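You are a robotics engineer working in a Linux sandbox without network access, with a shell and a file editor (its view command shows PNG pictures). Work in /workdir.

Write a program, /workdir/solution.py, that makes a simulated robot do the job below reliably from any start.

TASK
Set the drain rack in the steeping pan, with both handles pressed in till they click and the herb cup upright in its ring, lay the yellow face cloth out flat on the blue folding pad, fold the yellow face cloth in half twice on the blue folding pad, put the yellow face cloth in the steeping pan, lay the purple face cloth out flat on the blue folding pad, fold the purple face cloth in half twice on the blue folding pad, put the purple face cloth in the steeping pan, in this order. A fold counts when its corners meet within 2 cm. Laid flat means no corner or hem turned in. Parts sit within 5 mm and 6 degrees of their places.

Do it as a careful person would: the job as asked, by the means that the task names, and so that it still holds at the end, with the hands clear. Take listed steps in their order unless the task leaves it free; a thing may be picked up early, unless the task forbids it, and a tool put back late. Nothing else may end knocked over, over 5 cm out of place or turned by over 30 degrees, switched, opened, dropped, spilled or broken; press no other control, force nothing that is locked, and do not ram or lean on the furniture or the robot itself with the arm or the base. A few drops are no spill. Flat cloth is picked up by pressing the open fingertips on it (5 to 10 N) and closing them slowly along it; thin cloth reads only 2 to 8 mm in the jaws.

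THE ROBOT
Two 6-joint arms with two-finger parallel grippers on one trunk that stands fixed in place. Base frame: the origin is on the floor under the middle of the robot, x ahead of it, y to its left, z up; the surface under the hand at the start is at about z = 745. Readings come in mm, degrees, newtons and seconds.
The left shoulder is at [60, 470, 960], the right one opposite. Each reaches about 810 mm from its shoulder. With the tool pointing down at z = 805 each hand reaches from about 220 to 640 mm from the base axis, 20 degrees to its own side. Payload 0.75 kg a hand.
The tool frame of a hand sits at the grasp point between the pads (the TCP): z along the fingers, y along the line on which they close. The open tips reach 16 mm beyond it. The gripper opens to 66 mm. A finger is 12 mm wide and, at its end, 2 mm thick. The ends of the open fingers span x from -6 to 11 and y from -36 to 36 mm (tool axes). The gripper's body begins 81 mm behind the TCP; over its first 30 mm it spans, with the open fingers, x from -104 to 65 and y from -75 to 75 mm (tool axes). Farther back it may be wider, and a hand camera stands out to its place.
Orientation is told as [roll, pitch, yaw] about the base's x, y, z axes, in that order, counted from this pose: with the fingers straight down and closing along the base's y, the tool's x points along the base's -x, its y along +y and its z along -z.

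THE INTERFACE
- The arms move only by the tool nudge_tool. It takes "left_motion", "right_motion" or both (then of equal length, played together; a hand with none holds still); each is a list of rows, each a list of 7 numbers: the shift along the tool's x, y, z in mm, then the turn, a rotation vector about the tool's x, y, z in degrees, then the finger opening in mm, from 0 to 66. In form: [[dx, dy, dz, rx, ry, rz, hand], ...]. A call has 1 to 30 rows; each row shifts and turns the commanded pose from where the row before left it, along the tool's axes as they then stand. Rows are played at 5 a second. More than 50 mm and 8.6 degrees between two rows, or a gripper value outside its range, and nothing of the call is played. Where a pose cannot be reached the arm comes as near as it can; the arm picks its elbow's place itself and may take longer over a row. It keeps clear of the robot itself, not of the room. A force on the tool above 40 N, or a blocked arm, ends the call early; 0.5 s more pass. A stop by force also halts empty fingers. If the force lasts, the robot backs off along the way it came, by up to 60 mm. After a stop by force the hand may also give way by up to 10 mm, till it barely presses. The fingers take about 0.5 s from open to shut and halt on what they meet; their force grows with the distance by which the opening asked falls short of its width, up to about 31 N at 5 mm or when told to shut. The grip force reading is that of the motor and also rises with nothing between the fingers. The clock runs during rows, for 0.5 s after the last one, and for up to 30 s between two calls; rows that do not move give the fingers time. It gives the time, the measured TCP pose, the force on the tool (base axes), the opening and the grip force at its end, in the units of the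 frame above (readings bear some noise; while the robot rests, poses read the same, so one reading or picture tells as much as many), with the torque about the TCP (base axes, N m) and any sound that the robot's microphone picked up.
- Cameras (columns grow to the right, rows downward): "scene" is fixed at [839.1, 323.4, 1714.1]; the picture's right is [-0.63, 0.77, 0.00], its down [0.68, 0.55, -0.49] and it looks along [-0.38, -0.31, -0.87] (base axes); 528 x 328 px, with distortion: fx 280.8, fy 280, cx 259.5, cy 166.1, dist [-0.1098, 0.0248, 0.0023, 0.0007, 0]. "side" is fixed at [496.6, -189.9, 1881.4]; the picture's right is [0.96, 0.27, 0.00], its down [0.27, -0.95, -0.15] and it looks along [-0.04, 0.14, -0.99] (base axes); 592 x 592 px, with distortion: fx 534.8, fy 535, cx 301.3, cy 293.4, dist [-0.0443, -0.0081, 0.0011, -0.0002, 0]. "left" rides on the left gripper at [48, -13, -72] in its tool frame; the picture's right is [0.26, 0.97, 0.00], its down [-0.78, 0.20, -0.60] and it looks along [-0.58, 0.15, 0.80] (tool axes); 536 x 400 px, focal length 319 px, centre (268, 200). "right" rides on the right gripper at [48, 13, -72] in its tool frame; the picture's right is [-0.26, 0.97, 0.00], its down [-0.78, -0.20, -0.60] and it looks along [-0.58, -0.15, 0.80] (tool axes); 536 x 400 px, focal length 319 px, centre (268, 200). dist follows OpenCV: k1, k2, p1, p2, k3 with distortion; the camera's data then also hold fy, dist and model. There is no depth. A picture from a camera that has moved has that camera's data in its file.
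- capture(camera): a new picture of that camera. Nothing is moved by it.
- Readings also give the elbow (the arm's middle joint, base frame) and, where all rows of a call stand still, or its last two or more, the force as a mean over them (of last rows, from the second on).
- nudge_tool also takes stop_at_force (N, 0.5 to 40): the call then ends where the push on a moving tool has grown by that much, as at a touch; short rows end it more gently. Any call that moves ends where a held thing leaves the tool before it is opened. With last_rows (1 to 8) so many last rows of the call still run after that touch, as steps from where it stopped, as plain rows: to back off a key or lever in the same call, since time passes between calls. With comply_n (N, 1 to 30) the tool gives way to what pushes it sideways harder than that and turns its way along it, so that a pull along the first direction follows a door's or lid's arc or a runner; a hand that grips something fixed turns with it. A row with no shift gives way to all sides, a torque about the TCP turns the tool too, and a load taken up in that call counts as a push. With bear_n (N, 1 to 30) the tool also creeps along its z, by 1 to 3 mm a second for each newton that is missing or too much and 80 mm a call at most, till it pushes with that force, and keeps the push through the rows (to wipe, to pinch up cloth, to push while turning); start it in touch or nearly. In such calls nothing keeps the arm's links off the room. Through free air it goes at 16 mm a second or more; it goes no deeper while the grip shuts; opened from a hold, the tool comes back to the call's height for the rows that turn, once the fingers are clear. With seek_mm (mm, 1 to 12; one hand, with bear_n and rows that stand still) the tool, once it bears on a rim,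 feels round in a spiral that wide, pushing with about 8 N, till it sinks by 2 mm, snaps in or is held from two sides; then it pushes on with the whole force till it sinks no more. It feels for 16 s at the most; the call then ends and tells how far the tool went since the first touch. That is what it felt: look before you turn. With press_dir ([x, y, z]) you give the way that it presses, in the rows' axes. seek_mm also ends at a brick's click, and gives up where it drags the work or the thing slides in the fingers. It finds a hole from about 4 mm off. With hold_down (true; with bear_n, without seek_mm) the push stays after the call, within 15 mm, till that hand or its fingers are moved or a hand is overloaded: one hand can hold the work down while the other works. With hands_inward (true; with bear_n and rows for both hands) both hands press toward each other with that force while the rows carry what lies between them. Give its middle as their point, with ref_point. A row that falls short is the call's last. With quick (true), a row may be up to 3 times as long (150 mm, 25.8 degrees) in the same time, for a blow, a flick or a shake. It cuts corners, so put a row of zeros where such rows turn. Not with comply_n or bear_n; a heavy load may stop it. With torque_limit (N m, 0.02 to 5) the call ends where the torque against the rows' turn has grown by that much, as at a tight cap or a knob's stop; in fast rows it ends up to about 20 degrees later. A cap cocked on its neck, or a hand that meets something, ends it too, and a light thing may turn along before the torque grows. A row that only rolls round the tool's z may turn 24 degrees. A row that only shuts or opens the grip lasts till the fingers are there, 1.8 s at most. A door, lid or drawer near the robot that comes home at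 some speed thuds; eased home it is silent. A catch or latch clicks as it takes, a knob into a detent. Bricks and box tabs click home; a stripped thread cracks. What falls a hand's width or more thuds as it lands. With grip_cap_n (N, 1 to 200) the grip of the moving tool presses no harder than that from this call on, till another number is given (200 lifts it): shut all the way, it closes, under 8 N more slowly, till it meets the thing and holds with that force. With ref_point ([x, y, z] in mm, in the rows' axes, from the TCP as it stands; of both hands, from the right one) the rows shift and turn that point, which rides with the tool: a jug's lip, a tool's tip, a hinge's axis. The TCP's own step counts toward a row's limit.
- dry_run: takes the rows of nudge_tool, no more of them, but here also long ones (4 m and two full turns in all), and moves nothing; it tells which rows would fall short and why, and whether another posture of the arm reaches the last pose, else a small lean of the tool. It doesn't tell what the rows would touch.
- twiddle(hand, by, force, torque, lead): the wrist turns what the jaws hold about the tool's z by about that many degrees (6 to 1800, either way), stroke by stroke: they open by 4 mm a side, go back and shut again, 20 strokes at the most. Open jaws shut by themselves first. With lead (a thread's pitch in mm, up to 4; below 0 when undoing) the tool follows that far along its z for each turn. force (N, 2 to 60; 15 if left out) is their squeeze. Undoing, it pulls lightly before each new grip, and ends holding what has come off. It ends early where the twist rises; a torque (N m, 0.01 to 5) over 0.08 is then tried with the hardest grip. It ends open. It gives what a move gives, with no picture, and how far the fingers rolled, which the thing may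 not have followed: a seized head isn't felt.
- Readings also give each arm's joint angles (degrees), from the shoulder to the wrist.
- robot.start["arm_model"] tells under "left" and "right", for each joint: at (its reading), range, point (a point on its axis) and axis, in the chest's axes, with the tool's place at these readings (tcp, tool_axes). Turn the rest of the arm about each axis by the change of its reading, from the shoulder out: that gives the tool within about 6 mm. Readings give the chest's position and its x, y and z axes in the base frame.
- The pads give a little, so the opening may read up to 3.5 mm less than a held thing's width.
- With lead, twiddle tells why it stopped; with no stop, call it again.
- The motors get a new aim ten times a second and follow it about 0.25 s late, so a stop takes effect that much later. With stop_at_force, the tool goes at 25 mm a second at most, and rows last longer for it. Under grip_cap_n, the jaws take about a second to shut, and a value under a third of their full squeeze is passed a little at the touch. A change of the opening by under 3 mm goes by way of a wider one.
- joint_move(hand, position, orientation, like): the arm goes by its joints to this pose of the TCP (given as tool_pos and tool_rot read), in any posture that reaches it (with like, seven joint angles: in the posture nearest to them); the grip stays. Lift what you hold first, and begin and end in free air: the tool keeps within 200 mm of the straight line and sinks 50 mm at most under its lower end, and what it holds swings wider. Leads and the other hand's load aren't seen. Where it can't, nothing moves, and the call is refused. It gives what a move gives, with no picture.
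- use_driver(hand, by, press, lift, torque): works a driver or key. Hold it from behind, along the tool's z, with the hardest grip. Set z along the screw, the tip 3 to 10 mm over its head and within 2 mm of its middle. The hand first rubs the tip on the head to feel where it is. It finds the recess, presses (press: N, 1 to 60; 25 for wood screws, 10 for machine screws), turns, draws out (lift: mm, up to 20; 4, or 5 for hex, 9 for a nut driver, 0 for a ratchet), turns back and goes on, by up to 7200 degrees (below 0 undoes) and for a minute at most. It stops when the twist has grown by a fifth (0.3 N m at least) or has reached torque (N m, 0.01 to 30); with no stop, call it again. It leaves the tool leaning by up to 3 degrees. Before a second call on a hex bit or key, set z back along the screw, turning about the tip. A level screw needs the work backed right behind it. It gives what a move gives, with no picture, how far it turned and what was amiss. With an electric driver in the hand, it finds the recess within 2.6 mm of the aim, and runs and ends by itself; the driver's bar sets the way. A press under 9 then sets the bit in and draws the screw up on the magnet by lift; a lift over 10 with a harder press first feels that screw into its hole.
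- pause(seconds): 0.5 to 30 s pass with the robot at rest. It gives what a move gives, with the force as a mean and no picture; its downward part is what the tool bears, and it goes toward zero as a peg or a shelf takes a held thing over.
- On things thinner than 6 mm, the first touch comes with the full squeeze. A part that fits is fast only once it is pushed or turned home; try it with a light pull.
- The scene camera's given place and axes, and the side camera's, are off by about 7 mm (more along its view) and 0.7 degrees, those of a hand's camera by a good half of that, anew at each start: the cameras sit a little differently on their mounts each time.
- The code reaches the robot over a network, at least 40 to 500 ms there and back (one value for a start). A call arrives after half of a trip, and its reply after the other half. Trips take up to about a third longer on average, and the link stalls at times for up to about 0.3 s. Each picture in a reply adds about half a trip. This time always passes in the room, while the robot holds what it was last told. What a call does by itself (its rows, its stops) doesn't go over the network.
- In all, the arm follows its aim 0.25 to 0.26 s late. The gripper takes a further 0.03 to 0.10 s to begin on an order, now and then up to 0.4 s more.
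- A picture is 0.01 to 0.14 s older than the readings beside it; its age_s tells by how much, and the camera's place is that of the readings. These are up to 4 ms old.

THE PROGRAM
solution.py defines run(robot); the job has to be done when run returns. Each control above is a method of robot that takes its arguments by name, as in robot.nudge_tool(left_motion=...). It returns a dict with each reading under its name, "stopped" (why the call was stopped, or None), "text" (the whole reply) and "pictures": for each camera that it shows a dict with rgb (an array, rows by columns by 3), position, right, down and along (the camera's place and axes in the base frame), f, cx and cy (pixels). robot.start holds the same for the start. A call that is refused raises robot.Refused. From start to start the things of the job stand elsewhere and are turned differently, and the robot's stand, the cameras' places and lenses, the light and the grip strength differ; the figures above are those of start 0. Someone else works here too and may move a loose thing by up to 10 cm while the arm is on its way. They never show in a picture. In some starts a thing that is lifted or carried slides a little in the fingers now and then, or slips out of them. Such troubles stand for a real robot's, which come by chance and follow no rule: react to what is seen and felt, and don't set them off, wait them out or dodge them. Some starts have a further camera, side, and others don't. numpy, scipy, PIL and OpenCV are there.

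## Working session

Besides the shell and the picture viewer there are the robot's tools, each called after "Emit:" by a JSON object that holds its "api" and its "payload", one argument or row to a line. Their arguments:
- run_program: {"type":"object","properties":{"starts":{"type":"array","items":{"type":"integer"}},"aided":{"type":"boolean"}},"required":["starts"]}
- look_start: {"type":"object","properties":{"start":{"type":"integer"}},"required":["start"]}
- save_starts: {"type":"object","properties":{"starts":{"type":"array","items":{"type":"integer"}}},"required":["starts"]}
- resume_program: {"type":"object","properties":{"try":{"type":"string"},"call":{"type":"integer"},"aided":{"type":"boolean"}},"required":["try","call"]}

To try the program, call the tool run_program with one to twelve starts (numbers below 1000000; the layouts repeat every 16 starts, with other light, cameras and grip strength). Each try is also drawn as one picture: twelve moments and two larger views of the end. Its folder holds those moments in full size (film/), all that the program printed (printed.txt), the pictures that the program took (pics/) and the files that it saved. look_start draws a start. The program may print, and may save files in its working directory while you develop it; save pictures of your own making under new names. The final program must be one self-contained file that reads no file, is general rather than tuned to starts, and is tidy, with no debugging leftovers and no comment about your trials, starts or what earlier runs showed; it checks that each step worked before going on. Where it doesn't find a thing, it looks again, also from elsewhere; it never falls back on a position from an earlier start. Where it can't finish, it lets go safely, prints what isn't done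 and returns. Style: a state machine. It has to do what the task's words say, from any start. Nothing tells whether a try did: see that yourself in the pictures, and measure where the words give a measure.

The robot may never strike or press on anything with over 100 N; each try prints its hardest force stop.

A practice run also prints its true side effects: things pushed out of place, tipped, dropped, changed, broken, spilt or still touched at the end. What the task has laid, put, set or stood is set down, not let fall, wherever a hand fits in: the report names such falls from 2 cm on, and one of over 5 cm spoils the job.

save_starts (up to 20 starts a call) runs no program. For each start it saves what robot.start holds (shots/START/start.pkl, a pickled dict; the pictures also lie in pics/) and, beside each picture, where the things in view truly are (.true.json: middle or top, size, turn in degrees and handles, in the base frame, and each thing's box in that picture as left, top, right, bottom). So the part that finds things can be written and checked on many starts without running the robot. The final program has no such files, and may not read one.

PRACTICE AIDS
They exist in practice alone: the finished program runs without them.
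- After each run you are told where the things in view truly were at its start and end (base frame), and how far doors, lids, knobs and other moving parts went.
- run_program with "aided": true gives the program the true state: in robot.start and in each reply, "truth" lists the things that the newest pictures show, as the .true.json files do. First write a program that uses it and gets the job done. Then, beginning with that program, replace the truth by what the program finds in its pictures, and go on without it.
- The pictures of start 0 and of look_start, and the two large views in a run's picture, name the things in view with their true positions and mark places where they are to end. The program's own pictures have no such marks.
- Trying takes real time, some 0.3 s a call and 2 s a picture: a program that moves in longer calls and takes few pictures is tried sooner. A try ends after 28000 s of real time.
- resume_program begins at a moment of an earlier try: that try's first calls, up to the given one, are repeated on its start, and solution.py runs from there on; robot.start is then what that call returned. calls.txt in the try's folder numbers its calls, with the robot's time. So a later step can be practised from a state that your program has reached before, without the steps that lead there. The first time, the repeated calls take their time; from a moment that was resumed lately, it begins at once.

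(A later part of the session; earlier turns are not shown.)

```bash
cd /workdir; ls; cat tmp/queue; wc -l src/*.py exp/*.py
```

```text
__pycache__
cl
dev.py
dv.py
ex.sh
exp
fake.py
lg
pics
py
runs
shots
solution.py
src
start0
tmp
only=('right','right'),end_span=46,end_rim=5,stow_span=64,stow_rim=5
only=('right','left'),end_span=50,end_rim=-8,stow_span=60,stow_rim=-10
   119 src/10_base.py
    54 src/20_kin.py
   224 src/25_body.py
   153 src/30_rack_vision.py
    75 src/35_colour.py
   106 src/40_calib.py
   170 src/45_parts.py
    46 src/50_grasp.py
   287 src/60_assembly.py
   126 src/70_cloth_vision.py
   339 src/75_cloth.py
     5 exp/b1.py
    31 exp/c1.py
    32 exp/c2.py
    74 exp/c3.py
    47 exp/ch.py
    29 exp/e1.py
    19 exp/e2.py
    16 exp/e3.py
    41 exp/e4.py
    12 exp/e5.py
   117 exp/hook.py
    59 exp/rig.py
  2181 total
```

```bash
cd /workdir; cat src/75_cloth.py
```

```text
# ---------------------------------------------------------------- pinching and carrying a cloth

LAYER = 3.2


def at_tips(point, R):
    return Pose(point - R @ TIP_MIDDLE, R)


def holding(hand, point, azimuth, lean=10.0):
    """The shut fingertips at a point, leant away from the shoulder by at least so much and as far as reach asks."""
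    twist = wrap(azimuth - bearing(point - hand.shoulder))
    lean = min(lean, 0.28 * (norm((point - hand.shoulder)[:2]) - 200))
    steepest = min(38 + 0.4 * max(point[2] - PAD_Z - 10, 0), 68)
    while True:
        pose = at_tips(point, hand.aim(point, lean, 0, twist))
        if hand.stretch(pose) < LONGEST - 20 or lean >= steepest:
            return pose
        lean += 2


def holds(hand):
    return hand.asked < 1 and hand.opening > 0.7


class Pinch:
    """Where a hand's open fingertips go down on a cloth, and how long a tab they take up."""

    def __init__(self, hand, patch, corner, azimuth, span, rim, layers):
        closing, across = heading(azimuth + 90), heading(azimuth)
        near = patch.cells[np.linalg.norm(patch.cells - corner.point, axis=1) < 60]
        footing = np.min([patch.depth(near + side * span / 2 * closing + edge * across) for side in (-1, 1) for edge in (-5, 5)], 0)
        spot = near[np.argmax(2 * np.minimum(footing, rim) - np.linalg.norm(near - corner.point, axis=1))]
        self.hand, self.corner, self.azimuth, self.span = hand, corner, azimuth, span
        self.spot = level(spot, PAD_Z + LAYER * layers * (1 if rim > 0 else 0.5))
        self.tab = abs((spot - corner.point) @ closing) + span / 2
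        roll = turn(across * -np.sign(closing @ corner.outward) * (0 if rim > 0 else math.degrees(LAYER * layers / span)))
        options = []
        for lean in range(-20, 39, 4):
            R = roll @ tilted(azimuth, lean)
            strain = hand.stretch(at_tips(self.spot, R)) - LONGEST
            options.append((0.25 * abs(lean - 12) + 0.5 * max(strain + 40, 0) + 20 * max(strain + 4, 0), lean, R))
        self.cost, self.lean, self.R = min(options, key=lambda option: option[0])
        self.pose = at_tips(self.spot, self.R)


class Laundry:
    """Lays a cloth out, folds it and puts it in the pan."""

    span, rim, press = 44.0, 5.0, 6.0

    def __init__(self, body, pad, colour, rack, posts):
        self.body, self.pad, self.colour, self.rack, self.posts = body, pad, colour, rack, posts
        self.place, self.patch, self.hung = None, None, 0.0
        self.hangs, self.best, self.idle, self.dice = 0, 0.0, 0, np.random.default_rng(0)

    def rough_place(self):
        patch = Patch([self.body.look(name) for name in self.body.fixed[-1:]], self.colour, 765)
        return patch.middle if patch.found else None

    def inspect(self):
        """Look from above until the cloth's whole outline has been seen."""
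        body, pictures = self.body, []
        target = self.rough_place() if self.place is None else self.place
        for attempt in range(4):
            if target is None:
                break
            near = [hand for hand in body.hands if norm((target - hand.shoulder)[:2]) < 800]
            ways = {hand: [parked(hand)] for hand in body.hands}
            for hand in near:
                lean = np.clip((norm((target - hand.shoulder)[:2]) - 520) / 7, -28, 14)
                ways[hand] = [hand.viewpoint(level(target, PAD_Z), 480 if len(near) > 1 else 400, lean, 0, (0, 25, -25, 0)[attempt])]
            body.travel(ways, speed=220, spin=38, opening=OPEN)
            pictures += [body.look(hand) for hand in near]
            patch = Patch(pictures, self.colour)
            if patch.found and (len(patch.unseen) < 6 or attempt == 3):
                self.patch, self.place = patch, patch.middle
                return patch
            target = (patch.middle + patch.unseen.mean(0)) / 2 if patch.found else self.rough_place()
        self.place = None
        raise Setback(f"the {self.colour} cloth was not seen")

    def pinches(self, hand, corner, liking, span=None, rim=None, layers=1):
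        """The pinches that a hand can make at a corner, the best first."""
        outward, plans = bearing(corner.point - hand.shoulder), []
        if norm((corner.point - hand.shoulder)[:2]) > 740:
            return []
        for twist in range(-100, 101, 10):
            plan = Pinch(hand, self.patch, corner, outward + twist, span or self.span, self.rim if rim is None else rim, layers)
            plan.cost += liking(plan.azimuth) + 0.05 * abs(twist)
            if plan.cost < 200 and hand.margin(plan.pose) > 0 and clearance(plan.pose.shifted(UP * 12), plan.span, self.posts) > -4:
                plans.append(plan)
        return sorted(plans, key=lambda plan: plan.cost)

    def pinch_pair(self, left, right):
        """Pinches at two corners for both hands at once, closing across the line between them; None if there are none."""
        toward = bearing(right.point - left.point)
        plans = [self.pinches(hand, corner, lambda azimuth: 0.5 * abs(wrap(azimuth - wish)))[:8]
                 for hand, corner, wish in zip(self.body.hands, (left, right), (toward, toward + 180))]
        for pair in sorted(itertools.product(*plans), key=lambda pair: pair[0].cost + pair[1].cost):
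            if self.body.gap({plan.hand: plan.pose for plan in pair}) > 20:
                return pair
        return None

    def pinch(self, *plans):
        """Press the open fingertips on the cloth, shut them slowly, and lift a little."""
        body = self.body
        high = 6 if self.patch.area > 0.45 * SIDE ** 2 else 14
        ways = {hand: [parked(hand)] * 2 for hand in body.hands}
        ways.update({plan.hand: [plan.pose.shifted(UP * 70), plan.pose.shifted(UP * (high + 14))] for plan in plans})
        body.travel(ways, speed=200, spin=38, opening=plans[0].span)
        body.travel({plan.hand: [plan.pose.shifted(UP * high)] for plan in plans}, speed=60, free=False)
        aims, downs = {}, {}
        for plan in plans:
            hand = plan.hand
            ground = 0 if np.all(np.abs(self.pad.inverse().apply(plan.spot)[:2]) < PAD_HALF) else TABLE_Z - PAD_Z
            top = max(ground, hand.tips[2] - plan.spot[2] - high - 3)
            downs[hand] = -UP - 0.7 * unit((plan.spot - hand.shoulder) * (1, 1, 0))
            aims[hand] = plan.pose.shifted(UP * top + self.press * downs[hand] - (hand.tips - plan.spot) * (0.5, 0.5, 0) * (top <= 0))
        for _ in range(3):
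            body.travel({hand: [aim] for hand, aim in aims.items()}, speed=40, free=False, ease=False)
            lacks = {hand: self.press - (hand.pose.p[2] - aim.p[2]) for hand, aim in aims.items()}
            aims = {hand: aims[hand].shifted(lack * downs[hand]) for hand, lack in lacks.items() if lack > 2.5}
            if not aims:
                break
        self.pressed = {plan.hand: (plan.hand.tips - plan.spot, plan.hand.force) for plan in plans}
        hands = [plan.hand for plan in plans]
        widths = [*np.linspace(plans[0].span, 0, round(plans[0].span / 5.5) + 1)[1:], 0, 0]
        if body.play({hand: [hand.row_to(hand.command.shifted(-0.1 * UP), width) for width in widths] for hand in hands}):
            body.grip(hands, 0, 1.0)
        self.shut_at = {plan.hand: plan.hand.tips for plan in plans}
        body.travel({plan.hand: [plan.hand.pose.shifted(UP * 22)] for plan in plans}, speed=70, free=False, ease=False)
        if not all(holds(plan.hand) for plan in plans):
            raise Setback("the pinch caught no cloth")

    def carry(self, ways, **options):
        """Move with the cloth; a stop that leaves it in the fingers is tried once more."""
        if self.body.travel(ways, **options) and all(map(holds, ways)):
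            ahead = min(int(np.argmin([norm(pose.p - hand.pose.p) for pose in way])) for hand, way in ways.items())
            self.body.travel({hand: way[ahead:] for hand, way in ways.items()}, **dict(options, speed=70, spin=20))
        if not all(map(holds, ways)):
            raise Setback("the cloth slipped out of the fingers")

    def let_go(self, *hands):
        body = self.body
        body.play({hand: [hand.row_to(hand.command.shifted(UP * 0.2), width) for width in (10, 22, 34, 44)] for hand in hands})
        body.travel({hand: [hand.pose.shifted(UP * 30), hand.pose.shifted(UP * 100)] for hand in hands}, speed=130, ease=False)

    def recover(self):
        """After a setback: lower whatever is still held onto the pad, and let go."""
        held = {hand: level(hand.tips, PAD_Z + 25) for hand in self.body.hands if holds(hand)}
        ways = {hand: [holding(hand, point, bearing(point - hand.shoulder))] for hand, point in held.items() if hand.tips[2] > point[2] + 15}
        if ways:
            self.body.travel(ways, speed=120, free=False)
        low = [hand for hand in self.body.hands if hand.tips[2] < PAD_Z + 120 or hand.asked < 20]
        if low:
            self.let_go(*low)
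        self.place, self.hung = self.place if not held else np.mean(list(held.values()), 0), 0.0

    # ---- laying it out

    def hang(self):
        """Let the cloth hang from one corner and trail it out over the pad."""
        body, options = self.body, []
        for corner in self.patch.corners:
            far = norm(corner.point - self.patch.middle)
            for hand in body.hands:
                plans = self.pinches(hand, corner, lambda azimuth: 0.15 * abs(wrap(azimuth + 90 - bearing(corner.outward), 180)))
                if plans:
                    keen = 60 * corner.neatness + 0.3 * far - 0.2 * corner.angle - 0.4 * plans[0].cost + self.dice.uniform(0, 12 * self.idle)
                    if self.hung:
                        keen += 0.2 * norm(corner.point - self.dropped)
                    options.append((keen, len(options), plans[0]))
        if not options:
            raise Setback(f"the {self.colour} cloth is out of reach")
        plan = max(options)[2]
        hand, other = plan.hand, body.other(plan.hand)
        self.pinch(plan)
        way, azimuth = vec(0, hand.sign, 0), -hand.sign * (15, 85)[self.hangs % 2]
        end = vec(self.pad.p[0] - 40, self.pad.p[1] + 45 + 190 * hand.sign, PAD_Z + 12)
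        top = vec(end[0], hand.sign * 20, PAD_Z + 420)
        self.hangs += 1
        self.carry({hand: [hand.pose.shifted(UP * 80), holding(hand, level(hand.tips, PAD_Z + 330), azimuth, 35), holding(hand, top, azimuth, 45)]},
                   speed=220, spin=38)
        body.go(other, other.viewpoint(top - UP * 250, 480, 38), speed=220, spin=38, opening=OPEN)
        self.hung = self.measure(hand, other)
        start = level(end - way * min(self.hung + 70, 330), PAD_Z + self.hung + 20)
        end = level(start + way * (self.hung + 70), end[2])
        body.go(other, parked(other), speed=220, spin=38)
        self.carry({hand: [holding(hand, start, azimuth, 30), holding(hand, end - 30 * way + UP * 12, azimuth, 20), holding(hand, end, azimuth, 20)]},
                   speed=150)
        self.let_go(hand)
        self.place, self.dropped = end - way * self.hung / 2, end

    def measure(self, hand, other):
        return float(np.clip(hanging_length(self.body.look(other), self.colour, hand.tips), 120, 390))

    def choose_pair(self):
        """The two pinches that are most likely to be at the ends of one hem."""
        patch, options = self.patch, []
        for left, right in itertools.permutations(patch.corners, 2):
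            length, slant = norm(left.point - right.point), abs(wrap(bearing(left.point - right.point) - 90))
            if 0.72 * SIDE < length < 1.24 * SIDE and slant < 105:
                score = left.neatness + right.neatness + math.exp(-((length - SIDE) / 35) ** 2) + math.exp(-(patch.stray(left, right) / 30) ** 2)
                nearer = np.cross(left.point - right.point, patch.middle - left.point)[2] < 0
                options.append((score - slant / 130 + 0.3 * nearer, len(options), left, right))
        for score, _, left, right in sorted(options, reverse=True)[:5]:
            pair = self.pinch_pair(left, right) if score > 0.6 else None
            if pair:
                return pair
        return None

    def spread(self, pair):
        """Lift the cloth by two corners, and draw it onto the pad from the far side."""
        left, right = (plan.corner.point for plan in pair)
        width = norm(pair[0].spot - pair[1].spot)
        inset = np.mean([plan.tab for plan in pair])
        neat = min(plan.corner.neatness for plan in pair) > 0.4
        middle = self.pad.p[1] + np.clip(-self.pad.p[1], -20, 20) if neat else self.pad.p[1] + 40
        near = self.pad.p[0] - PAD_HALF[0] + 25 + inset
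        self.pinch(*pair)

        def both(x, height, lean):
            return [holding(hand, vec(x, middle + hand.sign * width / 2, PAD_Z + height), -hand.sign * 90, lean) for hand in self.body.hands]

        drop = SIDE - inset
        self.carry(dict(zip(self.body.hands, zip([hand.pose.shifted(UP * 50) for hand in self.body.hands],
                                                 both(440, drop + 70, 35), both(near + drop + 55, drop + 25, 35)))), speed=190, spin=36)
        self.carry(dict(zip(self.body.hands, zip(both(near + 30, 28, 20), both(near, 10, 20)))), speed=130)
        self.let_go(*self.body.hands)
        self.place, self.hung = vec(near - inset + SIDE / 2, middle, PAD_Z), 0.0

    def on_pad(self, margin=0.0):
        return np.all(np.abs(self.pad.inverse().apply(self.patch.rim)[:, :2]) < PAD_HALF - margin)

    def work_open(self):
        """One more move toward a flat cloth."""
        share = self.patch.area / SIDE ** 2
        self.idle = 0 if share > self.best + 0.04 else self.idle + 1
        self.best = max(self.best, share)
        ready = self.hung > 1.12 * SIDE or (not self.hung and share > 0.56 and self.idle < 3)
        pair = self.choose_pair() if ready else None
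        if pair:
            self.spread(pair)
        else:
            self.best = 0.0 if self.idle >= 3 else self.best
            self.hang()

    # ---- folding it

    arch, beyond, drop_high, aside = 0.85, (0.0, 0.0), (12.0, 22.0), 0.0

    def swing_over(self, plans, targets, azimuths):
        """Carry pinched edges in an arch to their targets, set them down and let go."""
        ways = {}
        for plan, target, azimuth in zip(plans, targets, azimuths):
            start = level(plan.hand.tips, target[2])
            ways[plan.hand] = [holding(plan.hand, start + (target - start) * (1 - math.cos(angle)) / 2 + UP * self.arch * norm(target - start) / 2 * math.sin(angle),
                                       plan.azimuth + wrap(azimuth - plan.azimuth) * angle / math.pi, 18)
                               for angle in np.radians([35, 65, 90, 115, 140, 162, 180])]
        self.carry(ways, speed=90, spin=30, free=False)
        self.body.settle({hand: way[-1] for hand, way in ways.items()}, 2.5, 1)
        self.let_go(*ways)

    def fold_once(self):
        """Lay the far hem on the near one."""
        near_right, far_right, far_left, near_left = self.patch.quad()
        pair = self.pinch_pair(far_left, far_right)
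        if pair is None:
            raise Setback("the far corners are out of reach")
        self.pinch(*pair)
        targets, across = [], unit(near_left.point - near_right.point)
        for plan, near in zip(pair, (near_left, near_right)):
            along = unit(near.point - plan.corner.point)
            way = norm(near.point - plan.corner.point) - 2 * plan.tab + self.beyond[0]
            targets.append(level(self.shut_at[plan.hand] + way * along + self.aside * across, PAD_Z + self.drop_high[0]))
        toward = bearing(-across)
        self.swing_over(pair, targets, [toward + np.clip(wrap(toward + turned - plan.azimuth), -15, 15) + turned for plan, turned in zip(pair, (0, 180))])
        self.place = np.mean([corner.point for corner in (near_left, near_right)] + [self.patch.middle], 0)

    def edge_between(self, a, b, share=0.5):
        """A point on an edge, in the form of a corner."""
        edge = copy.copy(a)
        edge.point = a.point + share * (b.point - a.point)
        edge.outward = unit(np.cross(b.point - a.point, UP))
        return edge

    end_span, end_rim, end_share, only = 46.0, 5.0, 0.5, None

    def fold_twice(self):
        """Lay one end of the strip on the other."""
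        near_right, far_right, far_left, near_left = self.patch.quad()
        ends, options = (self.edge_between(near_right, far_right, self.end_share), self.edge_between(far_left, near_left, 1 - self.end_share)), []
        for hand in self.body.hands:
            for end, other in (ends, ends[::-1]):
                if self.only and self.only != (hand.side, 'left' if end is ends[1] else 'right'):
                    continue
                def liking(azimuth):
                    return 1.5 * abs(wrap(azimuth + 90 - bearing(end.outward), 180))
                for plan in self.pinches(hand, end, liking, self.end_span, self.end_rim, 2)[:1]:
                    way = unit(other.point - end.point) * (norm(other.point - end.point) - 2 * plan.tab + self.beyond[1])
                    strain = max(norm((plan.spot + way - hand.shoulder)[:2]) - 600, 0)
                    options.append((plan.cost + strain + 0.1 * way[1], len(options), plan, way))
        if not options:
            raise Setback("the ends of the folded cloth are out of reach")
        _, _, plan, way = min(options)
        self.pinch(plan)
        target = level(self.shut_at[plan.hand] + way, PAD_Z + self.drop_high[1])
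        self.swing_over([plan], [target], [plan.azimuth + wrap(bearing(way) + 90 - plan.azimuth, 180)])
        self.place = (target + self.patch.middle) / 2

    # ---- putting it in the pan

    stow_span, stow_rim, stow_share, stow_high = 64.0, 5.0, 0.5, 25.0

    def stow(self, side, below):
        """Take the folded cloth by an edge and lay it on the rack."""
        hand, quad = self.body.right, self.patch.quad()
        edge = self.edge_between(quad[side], quad[(side + 1) % 4], self.stow_share)
        plans = self.pinches(hand, edge, lambda azimuth: 1.5 * abs(wrap(azimuth + 90 - bearing(edge.outward), 180)), self.stow_span, self.stow_rim, 4)
        if not plans:
            raise Setback("the folded cloth is out of reach")
        plan = plans[0]
        self.pinch(plan)
        drop = SIDE / 2 - plan.tab + 10
        azimuth = min((bearing(self.rack.R[:, 0]) + 90 * k for k in range(4)), key=lambda way: abs(wrap(way - plan.azimuth)))
        way = turn(UP * (azimuth - plan.azimuth)) @ edge.outward
        floor = level(self.rack.p, PAD_Z + PLATE_Z + below)
        high = PAD_Z + drop + 125
        first, last = floor - way * (SIDE / 4), floor + way * (SIDE / 4 - plan.tab / 2) + UP * self.stow_high
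        self.carry({hand: [holding(hand, level(hand.tips - edge.outward * 25, PAD_Z + drop), plan.azimuth),
                           holding(hand, level(hand.tips - edge.outward * 35, high), plan.azimuth),
                           holding(hand, level(first, high), azimuth, 0), holding(hand, first + UP * (drop + 15), azimuth, 0)]}, speed=110)
        self.carry({hand: [holding(hand, first + (last - first) * (0.6, 0.6, 0) + UP * 0.7 * drop, azimuth, 0), holding(hand, last, azimuth, 0)]},
                   speed=70, free=False)
        self.let_go(hand)
        self.place = floor
```

```bash
cd /workdir; cat exp/hook.py exp/ch.py exp/b1.py ex.sh
```

```text
import pickle, time, json, os, sys
_LOG=open('dev.log','w',buffering=1)
def say(*a):
    print(*[np.round(x,1).tolist() if isinstance(x,(np.ndarray,float,np.floating)) else x for x in a],file=_LOG)
class Spy:
    def __init__(self,robot):
        self._r=robot; self.start=robot.start; self.Refused=robot.Refused; self.n=0; self.last=robot.start; self.t0=time.time()
    def __getattr__(self,name):
        def f(**kw):
            r=getattr(self._r,name)(**kw); self.n+=1
            if 'clock' in r: self.last=r
            self.truth=r.get('truth',getattr(self,'truth',None))
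            extra=[l for l in r['text'].split('\n') if l!=r.get('stopped') and not l.startswith(('left_','right_','chest','clock','right joints','left joints','taken','stops so far'))]
            if extra or r.get('stopped'): say('   #',self.n,name,r.get('clock'),r.get('stopped'),extra)
            return r
        return f
_look=Body.look; _np=[0]
def _look2(self,source,tag=''):
    p=_look(self,source); _np[0]+=1; p.n=self.robot.n
    os.makedirs('P',exist_ok=True)
    d=dict(rgb=cv2.imencode('.png',p.rgb)[1],p=p.pose.p,R=p.pose.R,K=p.K,dist=p.dist,cam=source if isinstance(source,str) else source.side,tag=tag or getattr(self,'tag',''),truth=self.robot.truth,balls=p.balls,
           hands={h.side:dict(p=h.pose.p,R=h.pose.R,rp=h.reading.p,rR=h.reading.R,opening=h.opening,errors=h.errors,mp=h.mount.p,mR=h.mount.R) for h in self.hands},clock=self.robot.last['clock'],real=time.time()-self.robot.t0)
    pickle.dump(d,open('P/%04d.pkl'%self.robot.n,'wb'))
    return p
Body.look=_look2
def things(b,name): return [t for t in (b.robot.truth or b.robot.start['truth']) if t['name']==name]
def show(b,h,tag=''):
    say(f'[{b.robot.n}] t={b.robot.last["clock"]} real={time.time()-b.robot.t0:.0f}',tag,h.side,'pos',h.pose.p,'err',h.pose.p-h.goal.p,'F',h.force,'open',h.opening,'ff',b.robot.last[h.side+'_finger_force'])
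def full_calib(b):
    for h in b.hands: b.reset(h,parked(h))
    rack=Pose(rough_pad(b.look('scene')),np.eye(3)); S=[]
    for h in (b.right,b.left):
        s,rack=gather_sights(b,h,rack); S+=s; b.go(h,parked(h),speed=200,spin=36)
    t=time.time(); ok=calibrate(b.hands,S); rack=S[-1][1].pose@S[-1][2]; say('calib',ok,len(S),time.time()-t,rack.p,rotvec(rack.R))
    rel=np.array([[ring_relief(p,p.pose@r),ring_relief(p,p.pose@r@HALF_TURN)] for _,p,r in S]); say((rel*100).round().T)
    for h in b.hands: say(h.errors)
    b.sights=S
    return rack if np.nanmedian(rel[:,0])>np.nanmedian(rel[:,1]) else rack@HALF_TURN
def cloth(b,k):
    return sorted(things(b,'face cloth'),key=lambda t:t['centre'][0])[k]
def tip_pose(point,R): return Pose(point-R@TIP_MIDDLE,R)
def brief(b,names=('drain rack','lifting handle','herb cup','steeping pan')):
    say('   T',' | '.join(f"{t['name'][:6]} {[int(x) for x in t['centre']]} y{t['yaw']:.0f} t{t['tilt']}" for t in (b.robot.truth or []) if t['name'] in names))
def traced(cls,*names):
    for n in names:
        def mk(f,n):
            def g(self,*a,**k):
                b=getattr(self,'body',self); old=getattr(b,'tag',''); b.tag=n; say(f'> {n} [{b.robot.n}] t={b.robot.last["clock"]} real={time.time()-b.robot.t0:.0f}')
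                try: return f(self,*a,**k)
                except Setback as e: say('SETBACK',n,e); raise
                finally: b.tag=old
            return g
        setattr(cls,n,mk(getattr(cls,n),n))
def logged(name,fmt=lambda r:r):
    f=globals()[name]
    def g(*a,**k):
        r=f(*a,**k); x=fmt(r); say('   ',name,*(x if isinstance(x,tuple) else (x,))); return r
    globals()[name]=g
def assemble(b,rack):
    A=Assembly(b,rack)
    for _,p,r in b.sights: A.see_rack(p)
    fresh=False; bad=0
    for k in range(10):
        try:
            if not fresh: A.survey(); fresh=True; say(*A.knobs,A.cup,A.pan.p)
            if not any(A.seated): A.fit_handle()
            elif not A.rack_in_pan(): A.set_rack(); say('rack',A.rack.p,rotvec(A.rack.R),'pan',A.pan.p,rotvec(A.pan.R))
            elif not all(A.seated): A.fit_handle()
            else: A.fit_cup(); break
        except Setback as e:
            fresh=False; A.let_go(); bad+=1
            if bad>2: break
    return A
def start_no(): return int(os.getcwd().split('start')[-1])
def tcloth(b,k,cam=None):
    """truth of yellow (0) / purple (1), tracked by exclusion"""
    if cam: b.look(cam,'truth')
    T=things(b,'face cloth')
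    if not hasattr(b,'home'):
        b.home=[np.array(t['centre']) for t in sorted([t for t in b.robot.start['truth'] if t['name']=='face cloth'],key=lambda t:t['centre'][0])]
    T=[t for t in T if norm(np.array(t['centre'])-b.home[1-k])>4]
    return T[0] if T else None
def tsay(b,k,cam=None,tag=''):
    t=tcloth(b,k,cam)
    if t is None: say('  C none'); return None
    c=np.array(t['own_corners'])
    say('  C',tag,c.astype(int).tolist(),'sides',np.linalg.norm(c-np.roll(c,-1,0),axis=1).astype(int).tolist(),'open',str(t['lies_open']),'top',t['top_z'])
    return c

def resumed(robot,run):
    """Body for a resumed try: calibration from the earlier run's last picture"""
    import glob
    n=start_no(); s=pickle.load(open(f'/workdir/shots/{n}/start.pkl','rb'))
    now=robot.start; spy=Spy(robot); spy.start=dict(s,truth=pickle.load(open(sorted(glob.glob(f'/workdir/runs/{run}_start{n}/P/*.pkl'))[0],'rb'))['truth'])
    b=Body(spy); spy.last=now
    e=pickle.load(open(sorted(glob.glob(f'/workdir/runs/{run}_start{n}/P/*.pkl'))[-1],'rb'))
    r=robot.pause(seconds=0.5); spy.last=r
    for h in b.hands:
        h.errors=e['hands'][h.side]['errors']; h.take(r); h.command=h.reading; h.asked=OPEN if h.opening>20 else 0; h.goal=h.pose
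    return b

def gap(b):
    A,B=b.left.balls(),b.right.balls()
    return float((np.linalg.norm(A[:,None,:3]-B[None,:,:3],axis=2)-A[:,None,3]-B[None,:,3]).min())
def quiet_assembly(robot):
    traced(Assembly,'survey','fit_handle','set_rack','fit_cup')
    f=Part.in_hand
    def g(self,P,held):
        r=f(self,P,held)
        if r is not held: d=held.inverse()@r; say('   slid',d.p,rotvec(d.R))
        return r
    Part.in_hand=g
    b=Body(Spy(robot)); rack=full_calib(b); A=assemble(b,rack); A.view(A.pan.p); brief(b)
    for h in b.hands: b.reset(h,parked(h))
    say('ASSEMBLED',b.robot.n)
    return b,A
import traceback
traced(Laundry,'hang','spread','fold_once','fold_twice','stow','recover')
K={'yellow':0,'purple':1}
_pinch=Laundry.pinch
def pinch2(self,*plans):
    b=self.body; self.pressed={}
    try: _pinch(self,*plans)
    finally:
        for p in plans:
            h=p.hand
            if h in self.pressed: say('  P',h.side[0],'corner',p.corner.point[:2].astype(int),int(p.corner.angle),'spot',p.spot[:2].astype(int),'az',int(p.azimuth),'rel',int(wrap(p.azimuth+90-bearing(p.corner.outward),180)),'lean',p.lean,'off',self.pressed[h][0],'F',self.pressed[h][1].round(),'shut',self.shut_at[h]-p.spot,'tab',int(p.tab),'jaw',h.opening)
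            b.look(h,'pinched')
        tsay(b,K[self.colour],None,'pinched')
Laundry.pinch=pinch2
_lg=Laundry.let_go
def lg2(self,*hands):
    b=self.body
    if b.tag in('fold_once','fold_twice','stow','spread'):
        for h in hands: b.look(h,b.tag+' end'); say('  E',h.side[0],h.tips,'err',h.pose.p-h.goal.p,h.opening)
        tsay(b,K[self.colour],None,'held')
    _lg(self,*hands)
Laundry.let_go=lg2
def spread_of(c):
    D=np.linalg.norm(c[:,None,:2]-c[None,:,:2],axis=2); return int(D.max())
def insp(W,tag):
    b=W.body; b.tag=tag; p=W.inspect(); b.tag=''; q=p.quad()
    say(f'I [{b.robot.n}]',tag,'area',int(100*p.area/SIDE**2),'flat',p.lies_flat(),'unseen',len(p.unseen),q and [c.point[:2].astype(int).tolist() for c in q],q and [int(10*c.neatness) for c in q]); c=tsay(b,K[W.colour])
    if tag=='fold2' and c is not None: say('  SPREAD',spread_of(c))
    return p
def attempt(W,f,*a):
    try: f(*a); return True
    except Setback as e: W.recover(); return False
def stowed(W,A=None):
    b=W.body; h=b.right; b.tag='stowed'; b.go(h,h.viewpoint(W.rack.p,330,-15),speed=200,spin=36,opening=OPEN); b.look(h); c=tsay(b,K[W.colour],None,'stowed'); b.tag=''; say('  SPREAD',spread_of(c))
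    b.home[K[W.colour]]=np.array(tcloth(b,K[W.colour])['centre'])
def bench(robot,run,colour='yellow'):
    b=resumed(robot,run); b.tag=''
    for h in b.hands: b.reset(h,h.pose)
    b.look('side'); T=b.robot.truth; g=lambda n:[t for t in T+b.robot.start['truth'] if t['name']==n][0]
    pad=Pose(g('blue folding pad')['top'],np.eye(3)); r=g('drain rack'); rack=Pose(level(r['centre'],PAD_Z),turn(UP*r['yaw']))
    posts=[(*rack.apply(s+SEATED_TOP),14) for s in SOCKETS]+[(*level(g('herb cup')['centre'],817),18)]+[(*p,5) for p in rack.apply(rectangle(RIM_INNER+4,RIM_Z-PAD_Z,8)[0])]
    return b,Laundry(b,pad,colour,rack,posts)
def variant():
    import fcntl
    with open('/workdir/tmp/queue','r+') as f:
        fcntl.flock(f,fcntl.LOCK_EX); L=f.read().split('\n'); f.seek(0); f.truncate(); f.write('\n'.join(L[1:]))
    say('ASSEMBLED 0'); say('== cloth yellow',L[0],time.strftime('%H:%M:%S')); return eval('dict('+L[0]+')')
def run(robot):
    try:
        v=variant(); b,W=bench(robot,'013'); W.__dict__.update(v)
        insp(W,'fold1'); attempt(W,W.fold_twice); insp(W,'fold2'); attempt(W,W.stow,v.get('side',3),0); stowed(W); say(time.strftime('%H:%M:%S'))
    except Exception: say(traceback.format_exc()[-700:])
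#!/bin/bash
cat src/[1-8]*.py exp/hook.py "$@" > solution.py; python3 -m py_compile solution.py; date
```

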